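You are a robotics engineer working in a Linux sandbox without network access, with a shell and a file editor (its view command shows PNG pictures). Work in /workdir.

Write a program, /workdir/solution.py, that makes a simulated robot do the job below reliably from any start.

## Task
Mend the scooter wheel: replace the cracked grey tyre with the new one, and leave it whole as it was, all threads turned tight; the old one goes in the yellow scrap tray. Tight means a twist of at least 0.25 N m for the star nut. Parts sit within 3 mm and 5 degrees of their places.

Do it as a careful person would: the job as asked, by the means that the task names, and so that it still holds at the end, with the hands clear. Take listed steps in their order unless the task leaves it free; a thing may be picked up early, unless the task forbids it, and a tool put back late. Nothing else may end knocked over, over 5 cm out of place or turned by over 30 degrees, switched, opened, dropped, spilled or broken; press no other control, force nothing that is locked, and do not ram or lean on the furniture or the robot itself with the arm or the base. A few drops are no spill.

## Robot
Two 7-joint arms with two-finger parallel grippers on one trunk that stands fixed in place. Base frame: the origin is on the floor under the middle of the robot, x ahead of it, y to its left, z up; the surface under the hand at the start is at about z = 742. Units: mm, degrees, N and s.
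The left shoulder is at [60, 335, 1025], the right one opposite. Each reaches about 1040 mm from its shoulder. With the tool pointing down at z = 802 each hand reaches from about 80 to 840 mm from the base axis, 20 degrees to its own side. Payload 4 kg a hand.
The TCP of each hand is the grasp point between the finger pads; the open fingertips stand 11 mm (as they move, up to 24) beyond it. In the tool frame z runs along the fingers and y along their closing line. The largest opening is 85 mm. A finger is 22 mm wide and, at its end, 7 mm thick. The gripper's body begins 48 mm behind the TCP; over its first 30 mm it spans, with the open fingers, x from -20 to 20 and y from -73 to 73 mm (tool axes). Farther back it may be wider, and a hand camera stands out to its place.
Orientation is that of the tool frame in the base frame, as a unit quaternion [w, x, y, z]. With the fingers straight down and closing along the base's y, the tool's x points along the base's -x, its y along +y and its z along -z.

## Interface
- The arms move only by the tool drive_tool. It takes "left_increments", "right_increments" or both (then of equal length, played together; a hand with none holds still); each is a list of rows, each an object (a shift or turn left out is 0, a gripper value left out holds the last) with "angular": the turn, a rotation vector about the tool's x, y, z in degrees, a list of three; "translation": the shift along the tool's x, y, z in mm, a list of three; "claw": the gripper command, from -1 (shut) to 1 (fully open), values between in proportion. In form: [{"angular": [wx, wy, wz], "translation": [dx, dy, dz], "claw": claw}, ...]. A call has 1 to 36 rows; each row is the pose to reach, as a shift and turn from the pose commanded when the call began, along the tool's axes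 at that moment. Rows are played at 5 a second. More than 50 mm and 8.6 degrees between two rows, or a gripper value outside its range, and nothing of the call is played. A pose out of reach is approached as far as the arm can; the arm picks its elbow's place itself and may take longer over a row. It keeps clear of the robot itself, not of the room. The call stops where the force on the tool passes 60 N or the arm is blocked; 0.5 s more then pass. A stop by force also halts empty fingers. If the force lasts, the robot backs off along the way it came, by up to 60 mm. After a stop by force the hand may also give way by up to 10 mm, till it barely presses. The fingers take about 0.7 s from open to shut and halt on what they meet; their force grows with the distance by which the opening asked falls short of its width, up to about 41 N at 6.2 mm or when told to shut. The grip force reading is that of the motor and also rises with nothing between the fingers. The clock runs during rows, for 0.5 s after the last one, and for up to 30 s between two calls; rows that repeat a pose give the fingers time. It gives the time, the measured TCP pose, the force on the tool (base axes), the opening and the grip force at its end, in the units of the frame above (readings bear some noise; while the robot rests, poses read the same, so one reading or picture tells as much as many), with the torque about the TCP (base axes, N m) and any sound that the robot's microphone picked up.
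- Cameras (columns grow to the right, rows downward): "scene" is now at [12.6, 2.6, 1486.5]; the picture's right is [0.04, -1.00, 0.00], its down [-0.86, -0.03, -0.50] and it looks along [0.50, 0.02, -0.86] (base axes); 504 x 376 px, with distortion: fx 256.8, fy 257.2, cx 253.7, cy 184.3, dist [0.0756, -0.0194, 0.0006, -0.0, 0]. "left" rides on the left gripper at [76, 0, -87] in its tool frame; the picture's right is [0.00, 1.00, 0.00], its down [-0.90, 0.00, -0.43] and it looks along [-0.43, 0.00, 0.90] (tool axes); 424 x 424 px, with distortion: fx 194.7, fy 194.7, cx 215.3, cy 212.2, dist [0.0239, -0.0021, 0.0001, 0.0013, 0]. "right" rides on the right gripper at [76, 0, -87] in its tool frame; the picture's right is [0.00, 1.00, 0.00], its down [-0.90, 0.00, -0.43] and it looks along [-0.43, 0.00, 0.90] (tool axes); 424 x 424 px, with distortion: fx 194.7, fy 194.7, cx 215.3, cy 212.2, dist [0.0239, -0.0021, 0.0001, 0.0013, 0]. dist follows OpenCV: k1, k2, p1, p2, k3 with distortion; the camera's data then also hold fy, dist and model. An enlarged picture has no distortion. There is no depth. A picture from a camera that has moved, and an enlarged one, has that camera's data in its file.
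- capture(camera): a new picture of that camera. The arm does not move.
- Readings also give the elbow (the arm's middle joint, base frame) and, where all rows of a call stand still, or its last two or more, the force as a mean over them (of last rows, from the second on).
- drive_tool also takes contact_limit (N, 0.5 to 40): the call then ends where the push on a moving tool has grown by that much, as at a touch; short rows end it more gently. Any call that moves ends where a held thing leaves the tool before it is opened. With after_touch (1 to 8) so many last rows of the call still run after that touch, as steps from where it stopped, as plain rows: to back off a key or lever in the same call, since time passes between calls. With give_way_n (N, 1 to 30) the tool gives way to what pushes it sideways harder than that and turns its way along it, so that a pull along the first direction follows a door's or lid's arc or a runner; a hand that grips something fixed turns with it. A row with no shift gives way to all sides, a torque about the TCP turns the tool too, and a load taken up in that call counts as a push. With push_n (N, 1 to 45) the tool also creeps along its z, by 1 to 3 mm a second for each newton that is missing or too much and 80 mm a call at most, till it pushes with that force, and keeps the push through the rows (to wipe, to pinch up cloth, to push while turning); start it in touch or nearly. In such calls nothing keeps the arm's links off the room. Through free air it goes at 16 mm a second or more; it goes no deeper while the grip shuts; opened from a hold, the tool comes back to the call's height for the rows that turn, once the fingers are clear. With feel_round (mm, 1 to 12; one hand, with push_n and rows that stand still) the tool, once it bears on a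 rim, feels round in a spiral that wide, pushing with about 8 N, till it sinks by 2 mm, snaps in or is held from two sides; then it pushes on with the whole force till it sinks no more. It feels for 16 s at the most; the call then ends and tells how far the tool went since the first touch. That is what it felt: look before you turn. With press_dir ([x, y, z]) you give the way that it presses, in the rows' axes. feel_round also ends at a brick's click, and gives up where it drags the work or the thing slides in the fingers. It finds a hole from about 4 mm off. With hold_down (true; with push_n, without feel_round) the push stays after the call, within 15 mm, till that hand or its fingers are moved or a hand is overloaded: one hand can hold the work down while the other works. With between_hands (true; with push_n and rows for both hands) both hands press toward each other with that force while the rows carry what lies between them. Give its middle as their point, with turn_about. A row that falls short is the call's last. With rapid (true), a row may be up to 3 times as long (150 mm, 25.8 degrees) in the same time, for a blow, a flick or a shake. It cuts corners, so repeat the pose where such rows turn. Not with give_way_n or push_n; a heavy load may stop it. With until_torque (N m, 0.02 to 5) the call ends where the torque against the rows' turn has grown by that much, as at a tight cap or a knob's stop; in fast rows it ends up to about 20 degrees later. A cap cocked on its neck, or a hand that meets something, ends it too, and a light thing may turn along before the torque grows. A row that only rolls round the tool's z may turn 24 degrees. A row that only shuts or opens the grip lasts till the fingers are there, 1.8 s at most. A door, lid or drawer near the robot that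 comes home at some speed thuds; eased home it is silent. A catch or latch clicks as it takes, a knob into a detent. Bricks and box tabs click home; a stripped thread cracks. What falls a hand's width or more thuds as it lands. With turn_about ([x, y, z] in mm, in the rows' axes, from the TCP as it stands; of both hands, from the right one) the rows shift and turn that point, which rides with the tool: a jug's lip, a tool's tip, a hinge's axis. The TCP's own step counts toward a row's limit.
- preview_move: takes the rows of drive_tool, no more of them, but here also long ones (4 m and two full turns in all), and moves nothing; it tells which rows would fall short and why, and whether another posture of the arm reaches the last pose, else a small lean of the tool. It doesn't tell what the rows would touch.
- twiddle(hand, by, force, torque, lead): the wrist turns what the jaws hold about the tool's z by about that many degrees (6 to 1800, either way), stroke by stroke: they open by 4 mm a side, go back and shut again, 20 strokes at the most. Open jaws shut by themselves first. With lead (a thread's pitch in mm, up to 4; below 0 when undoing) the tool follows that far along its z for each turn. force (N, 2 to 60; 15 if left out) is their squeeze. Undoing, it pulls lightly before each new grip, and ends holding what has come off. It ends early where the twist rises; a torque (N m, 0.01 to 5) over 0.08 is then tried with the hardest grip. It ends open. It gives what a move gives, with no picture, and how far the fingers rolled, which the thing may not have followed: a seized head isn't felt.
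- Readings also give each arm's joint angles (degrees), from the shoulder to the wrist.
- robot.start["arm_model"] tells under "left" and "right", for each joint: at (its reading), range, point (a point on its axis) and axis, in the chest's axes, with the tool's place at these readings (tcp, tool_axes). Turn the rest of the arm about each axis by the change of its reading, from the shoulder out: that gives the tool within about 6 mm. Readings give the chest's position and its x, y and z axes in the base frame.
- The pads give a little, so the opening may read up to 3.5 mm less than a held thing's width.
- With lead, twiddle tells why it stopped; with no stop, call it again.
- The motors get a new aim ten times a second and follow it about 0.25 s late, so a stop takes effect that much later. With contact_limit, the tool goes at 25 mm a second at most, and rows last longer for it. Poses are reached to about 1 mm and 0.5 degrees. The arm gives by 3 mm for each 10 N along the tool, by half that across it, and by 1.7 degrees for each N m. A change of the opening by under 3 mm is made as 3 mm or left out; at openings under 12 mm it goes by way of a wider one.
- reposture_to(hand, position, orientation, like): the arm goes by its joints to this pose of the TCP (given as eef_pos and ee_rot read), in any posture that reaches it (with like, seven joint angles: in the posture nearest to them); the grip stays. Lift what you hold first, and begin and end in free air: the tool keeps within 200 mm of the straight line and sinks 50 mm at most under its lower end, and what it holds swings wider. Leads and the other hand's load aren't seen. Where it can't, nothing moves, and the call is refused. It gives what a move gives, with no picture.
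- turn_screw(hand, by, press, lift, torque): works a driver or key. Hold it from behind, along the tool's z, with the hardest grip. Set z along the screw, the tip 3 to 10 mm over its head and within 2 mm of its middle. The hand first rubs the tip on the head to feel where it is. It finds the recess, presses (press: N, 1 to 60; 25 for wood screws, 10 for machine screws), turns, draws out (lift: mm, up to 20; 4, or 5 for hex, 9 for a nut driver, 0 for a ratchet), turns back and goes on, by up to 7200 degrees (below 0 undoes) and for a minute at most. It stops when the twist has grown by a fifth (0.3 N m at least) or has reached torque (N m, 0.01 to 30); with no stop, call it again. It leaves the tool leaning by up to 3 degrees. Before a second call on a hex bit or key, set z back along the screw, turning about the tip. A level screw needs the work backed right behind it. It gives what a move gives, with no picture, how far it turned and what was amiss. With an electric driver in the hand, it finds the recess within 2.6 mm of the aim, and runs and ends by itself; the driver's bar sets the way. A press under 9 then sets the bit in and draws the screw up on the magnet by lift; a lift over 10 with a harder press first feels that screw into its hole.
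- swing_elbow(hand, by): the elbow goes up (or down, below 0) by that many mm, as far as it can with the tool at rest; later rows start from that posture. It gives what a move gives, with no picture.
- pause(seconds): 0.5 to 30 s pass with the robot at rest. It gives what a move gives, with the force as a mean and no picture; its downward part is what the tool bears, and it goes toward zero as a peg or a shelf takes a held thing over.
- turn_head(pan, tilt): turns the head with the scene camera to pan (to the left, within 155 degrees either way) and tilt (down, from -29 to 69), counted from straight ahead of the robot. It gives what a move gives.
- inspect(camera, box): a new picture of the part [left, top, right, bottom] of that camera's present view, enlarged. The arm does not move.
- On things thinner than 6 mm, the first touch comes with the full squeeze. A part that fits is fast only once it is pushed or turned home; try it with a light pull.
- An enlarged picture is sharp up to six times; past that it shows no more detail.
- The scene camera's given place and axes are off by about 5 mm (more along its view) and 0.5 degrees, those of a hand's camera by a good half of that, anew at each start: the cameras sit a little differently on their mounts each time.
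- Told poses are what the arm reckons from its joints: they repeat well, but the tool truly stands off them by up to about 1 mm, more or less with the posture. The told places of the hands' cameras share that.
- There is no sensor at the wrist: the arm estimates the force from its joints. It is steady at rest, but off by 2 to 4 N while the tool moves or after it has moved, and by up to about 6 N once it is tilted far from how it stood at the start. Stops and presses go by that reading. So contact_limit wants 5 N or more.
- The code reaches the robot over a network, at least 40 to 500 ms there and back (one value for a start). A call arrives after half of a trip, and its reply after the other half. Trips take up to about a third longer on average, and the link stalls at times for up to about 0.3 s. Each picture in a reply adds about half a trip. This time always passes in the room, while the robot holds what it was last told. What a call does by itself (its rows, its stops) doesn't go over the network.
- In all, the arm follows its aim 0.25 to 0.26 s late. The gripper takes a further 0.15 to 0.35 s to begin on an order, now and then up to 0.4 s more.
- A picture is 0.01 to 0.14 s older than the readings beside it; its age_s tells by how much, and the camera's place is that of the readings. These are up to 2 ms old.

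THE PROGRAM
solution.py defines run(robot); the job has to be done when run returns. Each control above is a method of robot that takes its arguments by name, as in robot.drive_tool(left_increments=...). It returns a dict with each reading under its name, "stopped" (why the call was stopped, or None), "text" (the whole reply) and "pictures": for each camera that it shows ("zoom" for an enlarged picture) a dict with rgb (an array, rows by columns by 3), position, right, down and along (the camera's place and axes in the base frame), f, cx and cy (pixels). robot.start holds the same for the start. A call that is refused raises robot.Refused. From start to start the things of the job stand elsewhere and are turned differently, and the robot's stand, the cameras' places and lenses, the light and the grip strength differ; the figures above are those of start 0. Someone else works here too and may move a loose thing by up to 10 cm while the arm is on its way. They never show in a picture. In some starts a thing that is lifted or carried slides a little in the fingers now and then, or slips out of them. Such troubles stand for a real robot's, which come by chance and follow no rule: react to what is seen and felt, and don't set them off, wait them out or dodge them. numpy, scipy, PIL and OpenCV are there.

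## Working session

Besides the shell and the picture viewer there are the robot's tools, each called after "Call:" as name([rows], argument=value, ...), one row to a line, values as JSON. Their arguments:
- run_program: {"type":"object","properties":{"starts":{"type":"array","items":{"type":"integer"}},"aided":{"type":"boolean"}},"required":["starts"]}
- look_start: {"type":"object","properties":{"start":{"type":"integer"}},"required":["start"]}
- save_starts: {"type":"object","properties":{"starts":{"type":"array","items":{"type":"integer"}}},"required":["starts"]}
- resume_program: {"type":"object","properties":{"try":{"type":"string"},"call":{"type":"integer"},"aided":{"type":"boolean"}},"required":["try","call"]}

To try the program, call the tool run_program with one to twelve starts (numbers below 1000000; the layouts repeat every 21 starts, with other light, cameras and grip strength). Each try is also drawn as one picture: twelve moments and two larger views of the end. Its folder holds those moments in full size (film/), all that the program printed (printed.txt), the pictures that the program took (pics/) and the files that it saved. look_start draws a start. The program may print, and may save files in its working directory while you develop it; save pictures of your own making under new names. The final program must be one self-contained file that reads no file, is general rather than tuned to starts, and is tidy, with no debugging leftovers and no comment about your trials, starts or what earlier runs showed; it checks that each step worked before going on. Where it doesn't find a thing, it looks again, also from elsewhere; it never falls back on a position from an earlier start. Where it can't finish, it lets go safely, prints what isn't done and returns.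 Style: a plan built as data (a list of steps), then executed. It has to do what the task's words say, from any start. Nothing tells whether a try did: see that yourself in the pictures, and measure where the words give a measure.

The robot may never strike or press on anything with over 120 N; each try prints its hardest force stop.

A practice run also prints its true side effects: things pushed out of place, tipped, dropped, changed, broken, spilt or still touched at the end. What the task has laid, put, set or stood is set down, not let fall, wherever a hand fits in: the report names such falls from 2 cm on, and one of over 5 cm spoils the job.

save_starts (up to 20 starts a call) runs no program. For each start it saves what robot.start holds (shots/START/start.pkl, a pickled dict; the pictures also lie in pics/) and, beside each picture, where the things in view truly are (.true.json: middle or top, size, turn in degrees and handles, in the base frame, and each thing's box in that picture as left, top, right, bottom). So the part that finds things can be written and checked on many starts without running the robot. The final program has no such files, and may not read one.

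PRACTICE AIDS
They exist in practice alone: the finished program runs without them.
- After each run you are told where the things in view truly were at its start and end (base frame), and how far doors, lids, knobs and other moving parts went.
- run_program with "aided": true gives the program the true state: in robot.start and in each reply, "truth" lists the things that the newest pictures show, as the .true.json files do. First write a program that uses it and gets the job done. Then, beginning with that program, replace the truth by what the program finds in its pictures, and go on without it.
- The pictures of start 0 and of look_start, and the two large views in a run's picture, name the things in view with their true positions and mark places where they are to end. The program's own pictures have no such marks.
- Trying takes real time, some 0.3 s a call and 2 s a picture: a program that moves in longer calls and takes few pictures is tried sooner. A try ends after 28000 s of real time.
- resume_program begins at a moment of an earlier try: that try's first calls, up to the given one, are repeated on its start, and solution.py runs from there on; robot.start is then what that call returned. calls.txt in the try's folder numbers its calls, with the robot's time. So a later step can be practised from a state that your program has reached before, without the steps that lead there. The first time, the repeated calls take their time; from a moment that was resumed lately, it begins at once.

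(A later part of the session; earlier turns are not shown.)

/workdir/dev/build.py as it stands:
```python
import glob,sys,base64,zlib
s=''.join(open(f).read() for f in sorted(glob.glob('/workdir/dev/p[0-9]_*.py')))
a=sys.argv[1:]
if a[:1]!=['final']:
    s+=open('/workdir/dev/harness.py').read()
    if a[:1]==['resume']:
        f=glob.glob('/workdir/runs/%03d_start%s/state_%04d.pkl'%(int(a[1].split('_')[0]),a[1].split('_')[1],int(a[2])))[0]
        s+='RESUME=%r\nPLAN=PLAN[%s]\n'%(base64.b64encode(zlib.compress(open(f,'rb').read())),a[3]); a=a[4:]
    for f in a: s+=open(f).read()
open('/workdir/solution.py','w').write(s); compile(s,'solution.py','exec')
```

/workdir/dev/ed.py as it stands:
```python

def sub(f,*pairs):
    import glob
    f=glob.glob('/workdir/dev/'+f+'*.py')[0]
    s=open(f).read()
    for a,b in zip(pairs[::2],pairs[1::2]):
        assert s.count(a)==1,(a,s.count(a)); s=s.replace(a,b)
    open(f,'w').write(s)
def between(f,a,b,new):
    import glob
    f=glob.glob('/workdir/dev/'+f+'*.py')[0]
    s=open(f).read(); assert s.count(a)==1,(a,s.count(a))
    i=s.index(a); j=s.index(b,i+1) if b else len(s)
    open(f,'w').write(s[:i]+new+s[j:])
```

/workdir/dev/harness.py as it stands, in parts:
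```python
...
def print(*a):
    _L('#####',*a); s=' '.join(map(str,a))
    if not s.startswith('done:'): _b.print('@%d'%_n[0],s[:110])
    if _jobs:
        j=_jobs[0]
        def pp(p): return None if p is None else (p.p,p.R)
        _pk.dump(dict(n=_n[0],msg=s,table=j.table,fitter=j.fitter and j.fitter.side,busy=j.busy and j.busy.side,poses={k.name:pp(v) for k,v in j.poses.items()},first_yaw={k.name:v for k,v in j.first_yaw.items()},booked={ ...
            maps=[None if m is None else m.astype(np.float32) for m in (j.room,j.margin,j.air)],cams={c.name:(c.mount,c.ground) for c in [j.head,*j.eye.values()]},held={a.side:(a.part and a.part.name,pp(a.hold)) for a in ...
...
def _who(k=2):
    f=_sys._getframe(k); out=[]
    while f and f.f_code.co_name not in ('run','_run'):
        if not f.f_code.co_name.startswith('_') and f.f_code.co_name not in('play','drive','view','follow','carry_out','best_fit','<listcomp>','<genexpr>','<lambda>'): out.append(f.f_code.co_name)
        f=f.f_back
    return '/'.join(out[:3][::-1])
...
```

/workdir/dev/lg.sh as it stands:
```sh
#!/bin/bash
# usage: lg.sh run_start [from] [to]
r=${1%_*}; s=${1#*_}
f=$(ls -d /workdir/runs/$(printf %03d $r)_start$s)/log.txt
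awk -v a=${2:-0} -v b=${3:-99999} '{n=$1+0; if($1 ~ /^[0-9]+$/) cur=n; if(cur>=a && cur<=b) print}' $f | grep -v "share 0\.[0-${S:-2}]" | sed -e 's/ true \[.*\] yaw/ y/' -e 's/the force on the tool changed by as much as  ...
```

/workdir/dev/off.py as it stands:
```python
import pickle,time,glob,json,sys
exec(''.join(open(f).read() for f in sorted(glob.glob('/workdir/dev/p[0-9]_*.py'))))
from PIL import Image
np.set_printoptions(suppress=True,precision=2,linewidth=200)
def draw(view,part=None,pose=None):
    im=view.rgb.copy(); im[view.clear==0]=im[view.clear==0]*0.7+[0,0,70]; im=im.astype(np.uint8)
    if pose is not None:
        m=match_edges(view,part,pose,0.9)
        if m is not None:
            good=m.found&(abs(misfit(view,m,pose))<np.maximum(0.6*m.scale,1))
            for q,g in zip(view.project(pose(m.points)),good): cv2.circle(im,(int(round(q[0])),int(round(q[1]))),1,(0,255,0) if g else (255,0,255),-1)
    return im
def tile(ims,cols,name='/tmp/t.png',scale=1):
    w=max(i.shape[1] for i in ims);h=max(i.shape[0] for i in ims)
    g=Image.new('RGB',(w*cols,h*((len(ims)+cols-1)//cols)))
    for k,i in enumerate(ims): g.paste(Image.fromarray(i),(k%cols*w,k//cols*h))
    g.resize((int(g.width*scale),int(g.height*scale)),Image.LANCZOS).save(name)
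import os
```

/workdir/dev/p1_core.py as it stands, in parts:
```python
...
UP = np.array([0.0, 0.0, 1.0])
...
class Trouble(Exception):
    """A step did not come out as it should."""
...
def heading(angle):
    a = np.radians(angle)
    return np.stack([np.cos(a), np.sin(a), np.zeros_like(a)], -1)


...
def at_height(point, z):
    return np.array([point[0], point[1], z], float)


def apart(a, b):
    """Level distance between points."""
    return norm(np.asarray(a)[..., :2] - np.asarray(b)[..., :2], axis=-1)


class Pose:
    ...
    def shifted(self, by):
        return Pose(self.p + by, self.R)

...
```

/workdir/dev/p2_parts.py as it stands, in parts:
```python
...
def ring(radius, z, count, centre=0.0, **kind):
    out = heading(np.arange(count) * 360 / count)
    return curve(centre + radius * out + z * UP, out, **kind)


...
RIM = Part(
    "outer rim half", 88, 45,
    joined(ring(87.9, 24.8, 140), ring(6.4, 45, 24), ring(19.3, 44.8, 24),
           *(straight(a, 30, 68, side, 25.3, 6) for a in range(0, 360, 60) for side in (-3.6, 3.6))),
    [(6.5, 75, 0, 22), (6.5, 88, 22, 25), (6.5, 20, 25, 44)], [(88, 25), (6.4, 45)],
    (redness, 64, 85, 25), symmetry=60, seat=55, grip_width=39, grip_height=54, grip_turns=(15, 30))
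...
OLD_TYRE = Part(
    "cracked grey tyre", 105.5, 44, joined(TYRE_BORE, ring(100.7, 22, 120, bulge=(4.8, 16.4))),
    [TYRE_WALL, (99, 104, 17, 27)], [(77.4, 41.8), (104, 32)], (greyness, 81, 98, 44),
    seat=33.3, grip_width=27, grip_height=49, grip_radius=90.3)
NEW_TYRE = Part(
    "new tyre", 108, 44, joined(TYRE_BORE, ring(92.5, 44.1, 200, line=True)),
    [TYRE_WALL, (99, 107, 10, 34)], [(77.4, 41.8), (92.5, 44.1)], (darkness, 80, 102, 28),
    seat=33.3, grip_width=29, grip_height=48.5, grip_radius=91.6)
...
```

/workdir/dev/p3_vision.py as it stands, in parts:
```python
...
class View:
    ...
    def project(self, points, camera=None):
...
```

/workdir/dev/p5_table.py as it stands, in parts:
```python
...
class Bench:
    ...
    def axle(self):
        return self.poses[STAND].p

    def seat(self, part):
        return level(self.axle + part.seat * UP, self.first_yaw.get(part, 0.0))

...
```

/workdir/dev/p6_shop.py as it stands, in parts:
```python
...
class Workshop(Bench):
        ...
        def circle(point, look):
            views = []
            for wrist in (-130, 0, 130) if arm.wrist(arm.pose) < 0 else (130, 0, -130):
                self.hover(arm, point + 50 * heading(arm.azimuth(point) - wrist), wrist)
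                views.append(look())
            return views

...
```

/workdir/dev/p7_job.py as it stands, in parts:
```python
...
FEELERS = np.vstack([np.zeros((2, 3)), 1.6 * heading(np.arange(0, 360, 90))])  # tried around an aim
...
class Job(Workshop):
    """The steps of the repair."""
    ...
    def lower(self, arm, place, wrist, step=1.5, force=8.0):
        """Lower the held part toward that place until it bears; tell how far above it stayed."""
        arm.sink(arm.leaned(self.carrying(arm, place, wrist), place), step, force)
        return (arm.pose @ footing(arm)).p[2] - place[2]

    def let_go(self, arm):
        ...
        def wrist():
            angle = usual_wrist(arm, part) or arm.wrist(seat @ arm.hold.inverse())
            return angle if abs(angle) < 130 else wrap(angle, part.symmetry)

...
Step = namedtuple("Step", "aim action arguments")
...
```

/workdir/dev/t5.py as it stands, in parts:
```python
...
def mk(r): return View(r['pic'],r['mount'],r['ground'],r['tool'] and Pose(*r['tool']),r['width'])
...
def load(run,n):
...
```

```bash
cd /workdir/dev && W=170 S=7 ./lg.sh 29_117 146 158; echo; W=170 S=7 ./lg.sh 29_117 178 188; echo; awk '/done: put the cracked/,/done: fit the new/' ../runs/029_start115/log.txt | grep "slide_on\|line_up\|####" | sed -e 's/the force on the tool.*/TOUCH/' -e 's/, / /g' | cut -c1-170; for s in ../runs/029_*; do grep -B1 "done: fit the new" $s/log.txt | head -1 | cut -c28-100; grep -B1 "done: measure" $s/log.txt | head -1| cut -c28-80; done | paste - -
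```

```text
146 t486 slide_on/steer/move l [615.5 -47.1 848.0] yaw -124.2 tilt 0.7 F [-3.3 -0.4 -5.2] Tz -0.11 w 30.7 g 29.6 J347 -25 41 81
147 t488 slide_on/lower/sink l [614.5 -47.6 840.7] yaw -124.3 tilt 0.6 F [-7.6 2.9 1.5] Tz -0.07 w 30.7 g 30.2 J347 -24 42 81
148 t488 line_up/steer/move l [614.3 -47.4 840.3] yaw -124.3 tilt 0.4 F [-14.0 6.4 7.1] Tz -0.13 w 30.7 g 30.2 J347 -24 43 81
149 t490 line_up/steer/move l [614.4 -47.3 840.2] yaw -124.3 tilt 0.6 F [-20.0 10.7 13.3] Tz -0.18 w 30.7 g 30.0 J347 -24 43 81
150 t491 line_up/steer/move l [614.8 -46.4 839.2] yaw -124.1 tilt 0.3 F [-22.8 11.8 16.4] Tz -0.18 w 30.7 g 30.2 J347 -24 43 81
    151 line_up/check_hold/glance new tyre [690.78 -99.7  791.33] yaw -19.1 tilt 2.7 share 0.80 
152 t492 line_up/steer/move l [615.1 -46.8 838.3] yaw -124.1 tilt 2.8 F [-23.3 11.3 19.2] Tz -0.28 w 30.7 g 29.6 J347 -23 40 80
    153 line_up/check_hold/glance new tyre [690.89 -99.81 791.64] yaw -19.1 tilt 2.9 share 0.83 
154 t493 line_up/steer/move l [616.0 -47.3 830.6] yaw -124.2 tilt 6.0 F [-24.6 12.7 12.4] Tz -0.1 w 31.3 g 29.6 J347 -21 37 80
155 t494 line_up/steer/move l [616.5 -47.5 831.4] yaw -124.4 tilt 5.9 F [-24.4 13.2 7.3] Tz -0.24 w 31.3 g 30.0 J347 -22 36 80
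156 t496 line_up/steer/move l [616.3 -48.0 831.8] yaw -124.0 tilt 5.8 F [-23.8 13.6 1.6] Tz -0.24 w 31.3 g 30.0 J347 -22 36 80
157 t497 line_up/steer/move l [616.5 -47.9 832.5] yaw -124.2 tilt 5.8 F [-25.4 14.0 -2.0] Tz -0.32 w 31.3 g 29.3 J347 -22 36 80
##### trouble (fit the new tyre): the left hand fell short of [617. -48. 837.]
158 t504 recover/travel l [405.7 190.7 846.5] yaw -110.0 tilt 5.1 F [3.1 0.5 -4.0] Tz 0.13 w 30.4 g 29.9 J347 -21 116 64

    178 line_up/check_hold/glance new tyre [691.25 -98.4  812.56] yaw -39.3 tilt 0.1 share 0.97 
179 t549 line_up/steer/move r [604.8 -130.2 863.2] yaw 109.8 tilt 1.2 F [1.4 0.5 -4.0] Tz 0.05 w 30.7 g 29.5 J347 -18 72 81
    180 line_up/check_hold/glance new tyre [692.11 -99.71 813.03] yaw -39.8 tilt 0.4 share 0.95 
181 t550 line_up/steer/move r [604.9 -130.4 864.0] yaw 110.2 tilt 1.5 F [0.8 0.0 -4.0] Tz 0.04 w 30.7 g 29.7 J347 -18 72 82
    182 line_up/check_hold/glance new tyre [691.99 -98.43 813.49] yaw -39.4 tilt 0.0 share 0.96 
183 t554 slide_on/lower/sink r [605.0 -130.4 848.9] yaw 110.0 tilt 1.3 F [0.6 -0.4 -3.0] Tz -0.1 w 30.7 g 30.3 J347 -18 73 81
184 t555 slide_on/lower/sink r [603.9 -129.2 842.8] yaw 110.4 tilt 1.6 F [-5.6 -1.1 6.5] Tz 0.03 w 30.7 g 29.4 J347 -18 74 81
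185 t556 line_up/steer/move r [603.8 -129.3 842.6] yaw 110.1 tilt 2.1 F [-10.1 -2.4 13.0] Tz 0.11 w 30.7 g 29.6 J347 -18 74 81
186 t557 line_up/steer/move r [603.8 -129.3 842.4] yaw 110.2 tilt 1.9 F [-13.8 -2.9 18.6] Tz -0.06 w 30.7 g 29.8 J347 -18 74 81
187 t558 line_up/steer/move r [605.6 -131.7 828.5] yaw 109.9 tilt 0.9 F [-7.3 -0.5 5.1] Tz 0.14 w 30.7 g 29.8 J347 -17 73 81
188 t559 line_up/steer/move r [605.9 -131.6 833.0] yaw 109.9 tilt 1.2 F [-2.3 0.2 -5.8] Tz -0.19 w 30.7 g 29.8 J347 -17 73 81
##### trouble (fit the new tyre): the right hand fell short of [ 605. -130.  838.]

##### done: put the cracked tyre in the scrap tray
161 t489 slide_on/line_up/travel l [520.8 245.3 834.5] yaw -95.7 tilt 0.2 F [-1.8 1.4 0.4] Tz -0.12 w 0.0 g 24.6 J347 -20 99 71 stopped in row 4 (left hand): the held thi
##### trouble (fit the new tyre): stopped in row 4 (left hand): the held thing left the tool; the commanded pose is now the measured one
178 t512 slide_on/line_up/travel l [568.7 69.0 846.3] yaw -117.3 tilt 0.5 F [-2.6 1.0 -3.2] Tz -0.09 w 30.8 g 32.7 J347 -25 75 76
    179 line_up/check_hold/glance new tyre [650.94  25.94 798.2 ] yaw -27.5 tilt 0.3 share 0.95 
180 t514 slide_on/lower/sink l [569.0 68.2 833.0] yaw -116.9 tilt 0.3 F [0.2 1.2 -4.2] Tz -0.11 w 30.8 g 33.3 J347 -25 75 75
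181 t516 slide_on/lower/sink l [569.1 68.9 822.3] yaw -117.4 tilt 0.5 F [-1.9 0.4 -3.5] Tz -0.01 w 30.8 g 33.5 J347 -25 75 75
182 t517 line_up/steer/move l [569.7 69.2 821.9] yaw -117.4 tilt 0.6 F [-2.0 0.7 -3.1] Tz -0.06 w 30.8 g 32.6 J347 -25 75 75
    183 line_up/check_hold/glance new tyre [651.53  26.49 772.02] yaw -27.4 tilt 0.3 share 0.85 
184 t519 slide_on/lower/sink l [568.7 68.6 816.6] yaw -116.8 tilt 0.7 F [-1.6 1.2 2.8] Tz -0.08 w 30.8 g 33.1 J347 -24 77 74
185 t521 slide_on/let_go/fingers l [568.5 68.8 816.6] yaw -116.8 tilt 1.0 F [-1.8 -0.7 0.4] Tz -0.14 w 43.5 g 0.0 J347 -24 77 74
186 t522 slide_on/let_go/move l [568.8 68.8 844.0] yaw -116.8 tilt 0.3 F [-1.3 -0.4 0.5] Tz -0.15 w 43.5 g 0.1 J347 -25 75 75
##### done: fit the new tyre
 new tyre [663.28  26.08 781.01] yaw -26.5 tilt 0.3 share 0.86 	ate brake disc [663.34  26.68 848.23] yaw -28.3 tilt 
 new tyre [642.19  -5.17 769.78] yaw -15.2 tilt 0.3 share 0.87 	ate brake disc [642.41  -5.6  837.1 ] yaw -28.1 tilt 
 new tyre [687.38  39.99 767.11] yaw -39.9 tilt 0.4 share 0.85 	ate brake disc [687.88  40.35 834.14] yaw 28.9 tilt 0
 new tyre [641.73  -9.92 772.29] yaw -30.2 tilt 0.3 share 0.87 	ate brake disc [640.42  -9.47 839.37] yaw -27.9 tilt 
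 new tyre [641.54  -7.88 780.13] yaw -31.3 tilt 0.2 share 0.88 	ate brake disc [641.99  -7.94 847.47] yaw -27.3 tilt 
 new tyre [651.58  27.01 768.6 ] yaw -26.8 tilt 0.3 share 0.83 	ate brake disc [651.31  26.18 836.  ] yaw 27.6 tilt 0
 new tyre [689.66 289.23 769.44] yaw -33.5 tilt 0.3 share 0.86 	ate brake disc [689.31 289.76 836.8 ] yaw -19.4 tilt 
 new tyre [692.58 -99.31 783.02] yaw -39.8 tilt 0.4 share 0.86 	ate brake disc [691.75 -98.92 850.64] yaw 26.7 tilt 0
 new tyre [684.27  56.2  780.37] yaw -38.8 tilt 0.2 share 0.85 	ate brake disc [684.3   56.61 848.09] yaw -27.7 tilt 
 new tyre [ 711.93 -224.05  764.62] yaw -51.0 tilt 0.1 share 0.87 	ate brake disc [ 711.48 -223.72  831.94] yaw 17.8 til
 new tyre [ 694.47 -142.67  781.75] yaw -28.5 tilt 0.3 share 0.87 	ate brake disc [ 694.31 -142.01  848.97] yaw 27.0 til
 new tyre [659.39  43.99 774.89] yaw -25.2 tilt 0.4 share 0.84 	ate brake disc [659.67  44.47 841.92] yaw -27.2 tilt 
```

```bash
cd /workdir/dev && W=190 S=5 ./lg.sh 29_117 5 24; tail -1 ../runs/029_start117/log.txt; W=190 S=7 ./lg.sh 29_117 30 80 | grep "lower"; for s in ../runs/02[79]_*; do grep "measure_wheel/sink" $s/log.txt | sed -e 's/the force on the tool.*/TOUCH/' -e 's/, / /g' | cut -c26-190; done
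```

```text
    5 find_wheel/find wheel [687.17 -97.64 742.92] yaw 0.0 tilt 0.2 share 0.81 
##### done: find the wheel
6 t22 hover/travel/swing_to r [435.5 -190.4 1002.7] yaw 20.1 tilt 0.1 F [2.2 -0.1 1.2] Tz 0.04 w 85.3 g 0.1 J347 -1 97 -0
7 t25 measure_wheel/hover/travel r [686.7 -97.7 955.3] yaw 20.7 tilt 0.2 F [-0.9 0.2 0.6] Tz 0.02 w 85.3 g 0.1 J347 0 31 0
    9 measure_wheel/scan/find star nut [ 692.14 -100.14  869.42] yaw 26.5 tilt 0.3 share 0.91 
    9 measure_wheel/scan/find star nut [ 691.97 -100.14  901.44] yaw 26.6 tilt 179.6 share 0.60 
10 t27 locate/hover/travel r [691.9 -99.9 935.5] yaw 19.7 tilt 0.2 F [0.8 1.4 0.6] Tz -0.08 w 85.3 g 0.1 J347 0 32 -0
    11 measure_wheel/locate/glance star nut [ 692.64 -100.01  869.9 ] yaw 26.6 tilt 0.5 share 0.93 
    11 measure_wheel/locate/glance star nut [ 692.33 -100.06  901.83] yaw 26.7 tilt 179.4 share 0.63 
12 t32 views_around/hover/travel r [692.7 -99.8 936.0] yaw 135.1 tilt 0.3 F [-0.2 2.3 -0.5] Tz 0.04 w 85.3 g 0.0 J347 -17 31 111
    13 views_around/glance/find brake disc [691.8  -97.25 854.  ] yaw 26.8 tilt 0.7 share 0.74 
    13 views_around/glance/find brake disc [691.8  -97.25 854.  ] yaw 26.8 tilt 0.7 share 0.74 
14 t38 views_around/hover/travel r [692.0 -97.6 950.0] yaw 20.0 tilt 0.2 F [-0.1 1.0 1.2] Tz 0.02 w 85.3 g 0.1 J347 -1 29 -0
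    15 measure_wheel/views_around/glance brake disc [692.93 -99.73 854.21] yaw 26.7 tilt 0.4 share 0.71 
    15 views_around/glance/find brake disc [692.93 -99.73 854.21] yaw 26.7 tilt 0.4 share 0.71 
    15 views_around/glance/find brake disc [692.93 -99.73 854.21] yaw 26.7 tilt 0.4 share 0.71 
16 t44 views_around/hover/travel r [692.6 -99.5 936.2] yaw -94.9 tilt 0.2 F [-0.6 0.5 3.1] Tz -0.02 w 85.3 g 0.1 J347 15 32 -111
    17 measure_wheel/views_around/glance brake disc [690.55 -99.67 854.19] yaw 26.7 tilt 0.5 share 0.71 
    17 views_around/glance/find brake disc [690.55 -99.67 854.19] yaw 26.7 tilt 0.5 share 0.71 
    17 views_around/glance/find brake disc [690.56 -99.67 854.19] yaw 26.7 tilt 0.5 share 0.72 
18 t50 views_around/hover/travel r [690.9 -99.6 936.4] yaw 20.3 tilt 0.5 F [1.9 2.1 0.8] Tz -0.05 w 85.3 g 0.0 J347 -2 32 -0
    19 measure_wheel/views_around/glance brake disc [ 692.94 -100.05  854.25] yaw 26.7 tilt 0.5 share 0.73 
    19 views_around/glance/find brake disc [ 692.95 -100.05  854.25] yaw 26.7 tilt 0.5 share 0.73 
    19 views_around/glance/find brake disc [ 692.95 -100.05  854.26] yaw 26.7 tilt 0.5 share 0.73 
20 t52 measure_wheel/move r [691.4 -98.4 895.4] yaw 20.2 tilt 0.2 F [-1.2 -0.3 0.3] Tz -0.07 w 85.3 g 0.1 J347 -2 38 -0
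21 t58 measure_wheel/sink r [692.0 -99.2 864.0] yaw 20.2 tilt 0.1 F [1.1 1.6 0.8] Tz 0.14 w 85.3 g 0.3 J347 -2 41 -1 stopped in row 27: TOUCH
    13 measure_wheel/calibrate brake disc [691.75 -98.92 850.64] yaw 26.7 tilt 0.2 share 0.71 
    15 measure_wheel/calibrate brake disc [691.75 -98.92 850.64] yaw 26.7 tilt 0.2 share 0.71 
    17 measure_wheel/calibrate brake disc [691.75 -98.92 850.64] yaw 26.7 tilt 0.2 share 0.71 
    19 measure_wheel/calibrate brake disc [691.75 -98.92 850.64] yaw 26.7 tilt 0.2 share 0.68 
##### done: measure the wheel
22 t62 face/withdraw/travel r [436.2 -192.0 1011.4] yaw 20.1 tilt 0.2 F [-0.6 1.3 -1.3] Tz -0.09 w 85.3 g 0.0 J347 -5 96 -1
23 t65 face/withdraw/swing_to r [259.6 -569.9 1080.8] yaw -50.1 tilt 0.2 F [0.8 2.6 1.9] Tz 0.01 w 85.3 g 0.0 J347 9 100 0
mounts [array([-3.65, -0.77, -5.33, -0.3 , -0.22, -0.04]), array([-1.28, -0.64,  3.46,  0.03,  0.  , -0.07])] cpu 12.77496772
45 t314 set_down/lower/sink r [616.5 -258.6 780.8] yaw 127.0 tilt 1.4 F [0.9 1.4 -1.1] Tz 0.12 w 43.2 g 29.8 J347 -16 78 109
46 t316 set_down/lower/sink r [617.0 -258.2 774.1] yaw 127.0 tilt 1.1 F [-0.4 1.7 2.4] Tz 0.04 w 43.2 g 29.8 J347 -16 79 109 stopped in row 8: TOUCH
65 t343 set_down/lower/sink r [488.2 -17.5 784.4] yaw 27.9 tilt 0.2 F [-0.1 1.7 -0.2] Tz 0.09 w 32.8 g 30.1 J347 4 88 -5
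66 t345 set_down/lower/sink r [488.1 -18.7 777.7] yaw 27.9 tilt 0.2 F [0.2 1.6 0.8] Tz 0.1 w 32.8 g 30.1 J347 4 88 -5 stopped in row 8: TOUCH
 r [718.7 -133.9 849.3] yaw 16.2 tilt 0.1 F [-1.7 -0.6 0.9] Tz -0.02 w 85.2 g 0.0 J347 -0 36 -0 stopped in row 28 (right hand): TOUCH
 l [697.8 147.7 844.3] yaw -16.1 tilt 0.0 F [0.7 0.0 -0.5] Tz 0.22 w 85.2 g 0.1 J347 1 47 0 stopped in row 27 (left hand): TOUCH
 r [662.6 -42.0 850.0] yaw 25.3 tilt 0.0 F [-1.5 -1.3 1.9] Tz 0.03 w 85.3 g 0.1 J347 -1 44 -0 stopped in row 24 (right hand): TOUCH
 l [709.6 64.2 848.3] yaw -22.4 tilt 0.2 F [-0.2 -1.7 1.3] Tz 0.03 w 85.3 g 0.3 J347 2 28 1 stopped in row 24 (left hand): TOUCH
 l [659.6 45.9 854.7] yaw -26.0 tilt 0.3 F [1.7 0.0 4.0] Tz -0.12 w 85.1 g 0.2 J347 1 47 1 stopped in row 28 (left hand): TOUCH
 r [710.6 -142.4 858.7] yaw 15.7 tilt 0.0 F [-1.1 0.2 3.1] Tz 0.08 w 85.1 g 0.2 J347 -2 40 -1 stopped in row 25 (right hand): TOUCH
 l [665.3 174.7 857.3] yaw -14.8 tilt 0.1 F [0.2 0.6 2.5] Tz 0.12 w 85.2 g 0.2 J347 1 60 1 stopped in row 24 (left hand): TOUCH
 l [717.1 185.1 853.2] yaw -12.0 tilt 0.1 F [-1.8 -0.4 1.4] Tz 0.08 w 85.1 g 0.2 J347 0 42 -0 stopped in row 20 (left hand): TOUCH
 r [687.4 -122.7 849.2] yaw 18.1 tilt 0.1 F [-3.3 -0.5 1.0] Tz 0.17 w 85.1 g 0.2 J347 -1 47 -1 stopped in row 26 (right hand): TOUCH
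 l [663.5 27.0 861.7] yaw -26.8 tilt 0.2 F [2.3 1.1 1.1] Tz 0.02 w 85.1 g 0.1 J347 2 40 1 stopped in row 25 (left hand): TOUCH
 l [642.0 -5.7 850.6] yaw -29.8 tilt 0.2 F [-1.1 0.1 1.5] Tz -0.17 w 85.1 g 0.0 J347 3 43 1 stopped in row 24 (left hand): TOUCH
 l [687.4 40.0 847.7] yaw -24.8 tilt 0.2 F [-0.6 1.6 1.9] Tz 0.07 w 85.3 g 0.1 J347 -1 33 -0 stopped in row 24 (left hand): TOUCH
 r [640.2 -9.4 852.8] yaw 29.2 tilt 0.2 F [-0.6 0.4 0.1] Tz 0.14 w 85.3 g 0.2 J347 -1 47 0 stopped in row 25 (right hand): TOUCH
 r [641.8 -8.1 860.9] yaw 28.4 tilt 0.3 F [-0.4 0.8 3.0] Tz -0.04 w 85.2 g 0.2 J347 1 45 -0 stopped in row 26 (right hand): TOUCH
 l [651.6 26.8 849.5] yaw -27.1 tilt 0.2 F [-2.6 1.7 1.8] Tz 0.01 w 85.3 g 0.3 J347 1 46 0 stopped in row 24 (left hand): TOUCH
 l [689.7 289.5 850.3] yaw -3.7 tilt 0.3 F [1.8 -1.2 2.5] Tz 0.28 w 85.1 g 0.2 J347 1 58 1 stopped in row 25 (left hand): TOUCH
 r [692.0 -99.2 864.0] yaw 20.2 tilt 0.1 F [1.1 1.6 0.8] Tz 0.14 w 85.3 g 0.3 J347 -2 41 -1 stopped in row 27 (right hand): TOUCH
 l [684.2 56.5 861.6] yaw -23.5 tilt 0.3 F [1.1 -0.1 1.5] Tz 0.12 w 85.1 g 0.3 J347 0 37 -0 stopped in row 25 (left hand): TOUCH
 r [712.1 -223.7 845.4] yaw 9.5 tilt 0.2 F [-0.7 0.5 0.4] Tz -0.02 w 85.1 g 0.4 J347 -1 48 -0 stopped in row 25 (right hand): TOUCH
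 r [694.1 -141.4 862.4] yaw 16.6 tilt 0.2 F [-1.7 -0.8 -1.4] Tz 0.04 w 85.3 g 0.7 J347 -1 47 -0 stopped in row 26 (right hand): TOUCH
 l [660.0 44.2 855.4] yaw -26.0 tilt 0.1 F [-0.9 0.2 2.3] Tz 0.13 w 85.2 g 0.4 J347 0 45 1 stopped in row 26 (left hand): TOUCH
```

```bash
cd /workdir/dev && python - <<'E'
from ed import *
between('p7','''        for aim in seat.p + 4 * UP + FEELERS[1:]:''','''        self.let_go(arm)

    def start_nut''','''        middle = at_height((seat.p + self.poses[NEW_TYRE].p) / 2, seat.p[2]) if part is RIM else seat.p
        for tries, aim in enumerate(middle + FEELERS[1:]):
            if tries:
                self.lower(arm, at_height(aim, (arm.pose @ arm.hold).p[2] + 5), wrist(), force=20)
            if self.lower(arm, aim + 4 * UP, wrist(), 3, 15) < 6:
                break
        else:
            raise Trouble(f"the {part.name} stuck on its way down")
        self.lower(arm, middle - 5 * UP, wrist())
''')
E
cat > x5.py <<'E'

_low0=Job.lower; _dir=[]
def _low(self,arm,place,wrist,step=1.5,force=8.0):
    if 'slide_on' in _who():
        if not _dir: _dir.append(heading(np.random.default_rng(int(self.axle[0]*1000)).uniform(0,360)))
        if arm.part is NEW_TYRE and place[2]<self.table+33: place=place+2.3*_dir[0]
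    r=_low0(self,arm,place,wrist,step,force)
    if arm.part is RIM and force==15: _b.print('rim',(place-self.axle)[:2],round(r,1))
    return r
Job.lower=_low
def _fake(self):
    p=self.poses[NEW_TYRE]; _b.print('tyre off',(p.p-self.axle)[:2]); self.poses[NEW_TYRE]=p.shifted(-2*at_height(p.p-self.axle,0))
PLAN=PLAN[:8]+[Step('f',_fake,())]+PLAN[8:9]
E
python build.py x5.py
```

```text
(no output)
```

Call:
run_program(starts=[105,117,110,111], aided=true)

```text
start 105: the program ran to its end; ended at 614 s after 195 calls; force stops 0; side effects: none; picture: runs/030_start105/film.png
truly, at the start (base frame, mm): new tyre middle [521.0, 294.0, 764.0], turned -161.0 degrees; outer rim half middle [660.0, 45.0, 820.0], turned -87.0 degrees; brake disc middle [660.0, 45.0, 850.0], turned -87.0 degrees; star nut middle [660.0, 45.0, 870.0], turned -87.0 degrees; cracked grey tyre middle [660.0, 45.0, 797.0], turned -87.0 degrees; yellow scrap tray top [669.0, -305.0, 746.0], turned 93.0 degrees; yellow scrap tray middle [669.0, -305.0, 757.0], turned -87.0 degrees
truly, at the end (base frame, mm): new tyre middle [660.0, 45.0, 797.0], turned 174.0 degrees; outer rim half middle [660.0, 45.0, 820.0], turned -87.0 degrees; brake disc middle [461.0, 100.0, 750.0], turned -91.0 degrees; star nut middle [360.0, 15.0, 754.0], turned 9.0 degrees; cracked grey tyre middle [673.0, -303.0, 768.0], turned -114.0 degrees; yellow scrap tray top [669.0, -305.0, 746.0], turned 93.0 degrees; yellow scrap tray middle [669.0, -305.0, 757.0], turned -87.0 degrees; leaflet middle [814.0, 437.0, 875.0], turned -99.0 degrees
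tyre off [-0.43  0.97]
rim [ 0.21 -0.48] 21.3
rim [ 1.81 -0.48] 3.3
rim [ 0.21 -0.48] 20.6
rim [ 1.81 -0.48] 1.4

start 117: the program ran to its end; ended at 562 s after 187 calls; force stops 0; side effects: none; picture: runs/030_start117/film.png
truly, at the start (base frame, mm): new tyre middle [680.0, 234.0, 769.0], turned 75.0 degrees; outer rim half middle [689.0, -99.0, 825.0], turned -93.0 degrees; brake disc middle [689.0, -99.0, 855.0], turned -93.0 degrees; star nut middle [689.0, -99.0, 875.0], turned -93.0 degrees; cracked grey tyre middle [689.0, -99.0, 802.0], turned -93.0 degrees; yellow scrap tray top [661.0, -448.0, 751.0], turned 87.0 degrees; yellow scrap tray middle [661.0, -448.0, 762.0], turned -93.0 degrees
truly, at the end (base frame, mm): inner rim half middle [690.0, -99.0, 790.0], turned -93.0 degrees; new tyre middle [689.0, -99.0, 802.0], turned 54.0 degrees; outer rim half middle [690.0, -99.0, 825.0], turned -93.0 degrees; brake disc middle [485.0, -18.0, 755.0], turned -77.0 degrees; star nut middle [614.0, -257.0, 759.0], turned 9.0 degrees; cracked grey tyre middle [664.0, -444.0, 773.0], turned -119.0 degrees; yellow scrap tray top [662.0, -448.0, 751.0], turned 87.0 degrees; yellow scrap tray middle [662.0, -448.0, 762.0], turned -93.0 degrees
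tyre off [ 0.28 -0.36]
rim [-0.14  0.18] -0.2

start 110: the program ran to its end; ended at 493 s after 169 calls; force stops 0; side effects: none; picture: runs/030_start110/film.png
truly, at the start (base frame, mm): new tyre middle [612.0, 166.0, 758.0], turned 45.0 degrees; outer rim half middle [687.0, -123.0, 814.0], turned -100.0 degrees; brake disc middle [687.0, -123.0, 844.0], turned -100.0 degrees; star nut middle [687.0, -123.0, 864.0], turned -100.0 degrees; cracked grey tyre middle [687.0, -123.0, 791.0], turned -100.0 degrees; yellow scrap tray top [615.0, -465.0, 740.0], turned 80.0 degrees; yellow scrap tray middle [615.0, -465.0, 751.0], turned -100.0 degrees
truly, at the end (base frame, mm): new tyre middle [687.0, -122.0, 791.0], turned 18.0 degrees; outer rim half middle [686.0, -123.0, 814.0], turned -100.0 degrees; brake disc middle [498.0, -13.0, 744.0], turned -82.0 degrees; star nut middle [592.0, -272.0, 748.0], turned 8.0 degrees; cracked grey tyre middle [618.0, -464.0, 762.0], turned -130.0 degrees; yellow scrap tray top [615.0, -465.0, 740.0], turned 80.0 degrees; leaflet middle [956.0, 26.0, 869.0], turned -103.0 degrees; yellow scrap tray middle [615.0, -465.0, 751.0], turned -100.0 degrees
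tyre off [0.69 1.35]
rim [-0.34 -0.68] 22.1
rim [ 1.26 -0.68] 22.0
rim [-0.34  0.92] 21.9
rim [-1.94 -0.68] 0.9

start 111: the program ran to its end; ended at 544 s after 172 calls; force stops 0; side effects: none; picture: runs/030_start111/film.png
truly, at the start (base frame, mm): new tyre middle [540.0, 264.0, 760.0], turned 13.0 degrees; outer rim half middle [642.0, -6.0, 816.0], turned -88.0 degrees; brake disc middle [642.0, -6.0, 846.0], turned -88.0 degrees; star nut middle [642.0, -6.0, 866.0], turned -88.0 degrees; cracked grey tyre middle [642.0, -6.0, 793.0], turned -88.0 degrees; yellow scrap tray top [646.0, -356.0, 742.0], turned 92.0 degrees
truly, at the end (base frame, mm): new tyre middle [643.0, -5.0, 793.0], turned -3.0 degrees; outer rim half middle [643.0, -6.0, 816.0], turned -88.0 degrees; brake disc middle [437.0, 73.0, 746.0], turned -92.0 degrees; star nut middle [308.0, 9.0, 750.0], turned -1.0 degrees; cracked grey tyre middle [647.0, -351.0, 764.0], turned -120.0 degrees; yellow scrap tray top [646.0, -356.0, 742.0], turned 92.0 degrees; leaflet middle [902.0, 270.0, 871.0], turned -90.0 degrees; yellow scrap tray middle [646.0, -356.0, 753.0], turned -88.0 degrees
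tyre off [0.74 1.12]
rim [-0.37 -0.56] 0.3
```

```bash
cd /workdir/dev && for s in 105 110; do awk '/done: fit the new/,/done: refit the outer/' ../runs/030_start$s/log.txt | grep "slide_on\|line_up\|locate/glance" | sed -e 's/the force on the tool.*/TOUCH/' -e 's/, / /g' | cut -c1-150; grep -B1 "done: measure" ../runs/030_start$s/log.txt | head -1; done; cat > t21.py <<'E'
from t5 import *
ims=[]
A=pickle.load(open('/workdir/runs/030_start110/views.pkl','rb')); j=load('30_110',150)
for a in [a for a in A if a['fits'] and a['fits'][0][0] in (NEW_TYRE.name,OLD_TYRE.name) and apart(a['fits'][0][1],j.axle)<10][:4]:
    v=mk(a); im=v.rgb.astype(np.uint8); c=v.project(j.axle+90*UP).astype(int); x0,y0=np.maximum(c-70,0)
    im=cv2.resize(im[y0:y0+140,x0:x0+140],None,fx=4,fy=4,interpolation=cv2.INTER_CUBIC)
    for z in (55,81,100,128):
        for q in v.project(ring(6,z,2).points@v.tool.R.T[[1,0,2]]*[1,1,-1]+j.axle): cv2.circle(im,tuple(((q-[x0,y0]+.5)*4).astype(int).tolist()),2,(0,255,0),-1)
    ims.append(im)
tile(ims[:2],2)
E
python t21.py
```

```text
    153 shift/locate/glance outer rim half [474.94 -99.64 740.74] yaw -47.4 tilt 0.1 share 0.95 ERR [-0.1  1.3 -1.8] true [475.0 -101.0 765.0] yaw -10
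163 t554 slide_on/line_up/travel l [659.3 45.8 930.6] yaw -11.9 tilt 0.4 F [1.0 -0.7 -1.1] Tz -0.06 w 38.4 g 38.1 J347 2 38 -13
    164 line_up/check_hold/glance outer rim half [659.83  45.78 875.71] yaw -26.8 tilt 0.1 share 0.96 ERR [-0.2  0.8 -1.8] true [660.0 45.0 900.0] yaw
165 t557 slide_on/lower/sink l [659.4 45.1 916.7] yaw -11.9 tilt 0.1 F [1.2 0.6 -1.1] Tz -0.15 w 38.4 g 37.8 J347 2 39 -13
166 t562 slide_on/lower/sink l [659.6 45.4 876.6] yaw -11.8 tilt 0.6 F [-1.0 0.0 -0.7] Tz -0.1 w 38.4 g 37.6 J347 2 45 -13 stopped in row 19 (left han
167 t563 slide_on/lower/sink l [660.0 45.3 879.7] yaw -11.7 tilt 0.3 F [-3.1 2.2 -3.3] Tz -0.16 w 38.4 g 37.7 J347 2 43 -13
168 t566 slide_on/lower/sink l [659.8 45.5 858.6] yaw -11.7 tilt 0.3 F [-4.9 4.5 3.0] Tz -0.11 w 38.4 g 37.9 J347 2 46 -13
169 t568 slide_on/lower/sink l [659.8 45.5 853.6] yaw -11.7 tilt 0.3 F [-2.5 2.0 1.6] Tz -0.15 w 38.4 g 37.9 J347 2 46 -13 stopped in row 5 (left hand
170 t570 slide_on/let_go/fingers l [659.9 45.3 854.4] yaw -11.7 tilt 0.3 F [1.1 -0.3 3.3] Tz -0.03 w 51.2 g 0.1 J347 2 46 -13
171 t571 slide_on/let_go/move l [661.4 43.4 884.1] yaw -11.7 tilt 0.3 F [-0.4 0.1 1.6] Tz -0.17 w 51.2 g 0.0 J347 2 42 -13
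    174 shift/locate/glance outer rim half [659.28  45.76 797.62] yaw -26.6 tilt 2.3 share 0.79 ERR [0.1 0.4 0.1] true [660.0 45.0 820.0] yaw -87.0 ti
    174 locate/glance/find outer rim half [663.92  44.98 803.2 ] yaw 33.3 tilt 1.5 share 0.81 ERR [ 3.3 -0.1  5.7] true [660.0 45.0 820.0] yaw -87.0 t
    174 locate/glance/find outer rim half [661.49  45.21 801.18] yaw 33.4 tilt 1.0 share 0.78 ERR [1.9 0.1 3.7] true [660.0 45.0 820.0] yaw -87.0 tilt
184 t592 line_up/steer/move l [663.5 45.4 936.1] yaw -12.2 tilt 0.4 F [-1.7 -0.5 -2.9] Tz -0.22 w 38.4 g 37.3 J347 2 35 -12
    185 line_up/check_hold/glance outer rim half [659.48  45.96 875.96] yaw -27.1 tilt 0.4 share 0.94 ERR [-0.4  1.1 -1.5] true [660.0 45.0 900.0] yaw
186 t596 slide_on/lower/sink l [662.7 44.7 921.7] yaw -11.6 tilt 0.3 F [1.3 -0.4 -0.1] Tz 0.02 w 38.4 g 37.9 J347 2 37 -13
187 t600 slide_on/lower/sink l [663.1 44.3 881.0] yaw -12.2 tilt 0.4 F [-0.1 0.5 0.1] Tz 0.05 w 38.4 g 37.3 J347 2 42 -12 stopped in row 19 (left hand
188 t602 slide_on/lower/sink l [663.9 44.6 885.8] yaw -12.1 tilt 0.0 F [-1.9 2.4 -1.1] Tz -0.17 w 38.4 g 37.9 J347 2 41 -12
189 t605 slide_on/lower/sink l [663.3 44.9 861.8] yaw -11.6 tilt 0.2 F [-5.8 4.6 1.2] Tz -0.07 w 38.4 g 37.5 J347 2 44 -13
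190 t607 slide_on/lower/sink l [663.7 44.8 857.4] yaw -11.6 tilt 0.1 F [-3.2 2.9 -0.9] Tz -0.19 w 38.4 g 37.7 J347 2 44 -13 stopped in row 6 (left han
191 t608 slide_on/let_go/fingers l [663.7 44.6 857.7] yaw -11.6 tilt 0.1 F [-0.1 0.6 0.7] Tz -0.14 w 51.2 g 0.1 J347 2 44 -13
192 t610 slide_on/let_go/move l [665.0 42.4 886.7] yaw -12.1 tilt 0.5 F [0.1 -1.7 0.7] Tz -0.21 w 51.2 g 0.0 J347 2 41 -13
    195 shift/locate/glance outer rim half [659.45  45.68 796.58] yaw -26.6 tilt 0.7 share 0.89 ERR [-0.3  0.6 -0.9] true [660.0 45.0 820.0] yaw -87.0
    19 measure_wheel/calibrate brake disc [659.51  45.84 841.34] yaw -26.9 tilt 0.1 share 0.72 
    141 shift/locate/glance outer rim half [ 438.91 -197.76  735.59] yaw 20.9 tilt 0.3 share 0.97 ERR [ 0.8  0.3 -0.9] true [438.0 -198.0 759.0] yaw -
151 t465 slide_on/line_up/travel r [687.4 -123.6 924.7] yaw 5.2 tilt 0.2 F [-1.0 1.4 -2.1] Tz -0.03 w 38.9 g 33.9 J347 8 40 -10
    152 line_up/check_hold/glance outer rim half [ 687.77 -123.73  870.34] yaw 20.0 tilt 0.3 share 0.96 ERR [ 0.7  0.3 -0.2] true [687.0 -124.0 893.0]
153 t466 line_up/steer/move r [687.4 -122.5 925.4] yaw 4.8 tilt 0.4 F [-2.3 1.6 -4.1] Tz -0.05 w 38.9 g 33.7 J347 7 39 -11
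    154 line_up/check_hold/glance outer rim half [ 687.24 -122.5   870.99] yaw 19.7 tilt 0.4 share 0.97 ERR [ 0.2  0.4 -0.5] true [687.0 -123.0 894.0]
155 t469 slide_on/lower/sink r [687.6 -123.3 909.8] yaw 4.9 tilt 0.4 F [-1.6 1.0 -4.5] Tz 0.05 w 38.9 g 34.1 J347 8 41 -11
156 t473 slide_on/lower/sink r [687.4 -122.6 871.1] yaw 5.4 tilt 0.4 F [-2.6 -0.7 -1.8] Tz 0.01 w 38.9 g 34.0 J347 7 46 -10 stopped in row 18 (right h
157 t475 slide_on/lower/sink r [687.7 -123.2 874.9] yaw 4.9 tilt 0.4 F [-3.5 1.4 -2.9] Tz -0.14 w 38.9 g 34.1 J347 7 46 -10
158 t477 slide_on/lower/sink r [687.7 -122.9 871.0] yaw 4.9 tilt 0.3 F [-3.6 1.2 -1.2] Tz 0.21 w 38.9 g 33.7 J347 7 46 -10 stopped in row 7 (right han
159 t478 slide_on/lower/sink r [687.8 -122.7 874.9] yaw 4.9 tilt 0.1 F [-4.2 0.9 -3.9] Tz 0.04 w 38.9 g 34.1 J347 7 45 -10
160 t480 slide_on/lower/sink r [687.6 -122.8 870.9] yaw 4.9 tilt 0.2 F [-5.6 1.0 -2.6] Tz 0.02 w 38.5 g 33.9 J347 7 46 -10 stopped in row 7 (right han
161 t481 slide_on/lower/sink r [687.2 -123.1 875.6] yaw 5.5 tilt 0.1 F [0.8 0.8 -1.9] Tz 0.04 w 38.5 g 33.8 J347 7 45 -10
162 t484 slide_on/lower/sink r [686.2 -122.2 849.9] yaw 5.0 tilt 0.5 F [2.3 2.3 0.6] Tz -0.15 w 38.5 g 34.4 J347 7 49 -10
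163 t486 slide_on/lower/sink r [686.1 -122.9 844.9] yaw 5.0 tilt 0.4 F [-1.1 0.6 5.1] Tz -0.06 w 38.5 g 33.4 J347 7 49 -10
164 t488 slide_on/let_go/fingers r [686.2 -123.0 845.1] yaw 5.0 tilt 0.4 F [-0.3 -0.7 -0.5] Tz 0.0 w 51.1 g 0.0 J347 7 49 -10
165 t489 slide_on/let_go/move r [686.1 -125.1 869.4] yaw 4.6 tilt 0.6 F [-2.5 -0.3 -0.5] Tz -0.01 w 51.1 g 0.0 J347 7 46 -10
166 t490 slide_on/let_go/move r [686.0 -122.7 874.7] yaw 5.2 tilt 0.4 F [-1.5 1.6 -1.8] Tz 0.09 w 51.1 g 0.1 J347 7 46 -10
    169 shift/locate/glance outer rim half [ 686.4  -122.92  791.78] yaw 20.2 tilt 1.3 share 0.92 ERR [0.8 0.3 0.3] true [686.0 -123.0 814.0] yaw -100
    19 measure_wheel/calibrate brake disc [ 687.04 -122.68  835.71] yaw 19.9 tilt 0.1 share 0.73 
```

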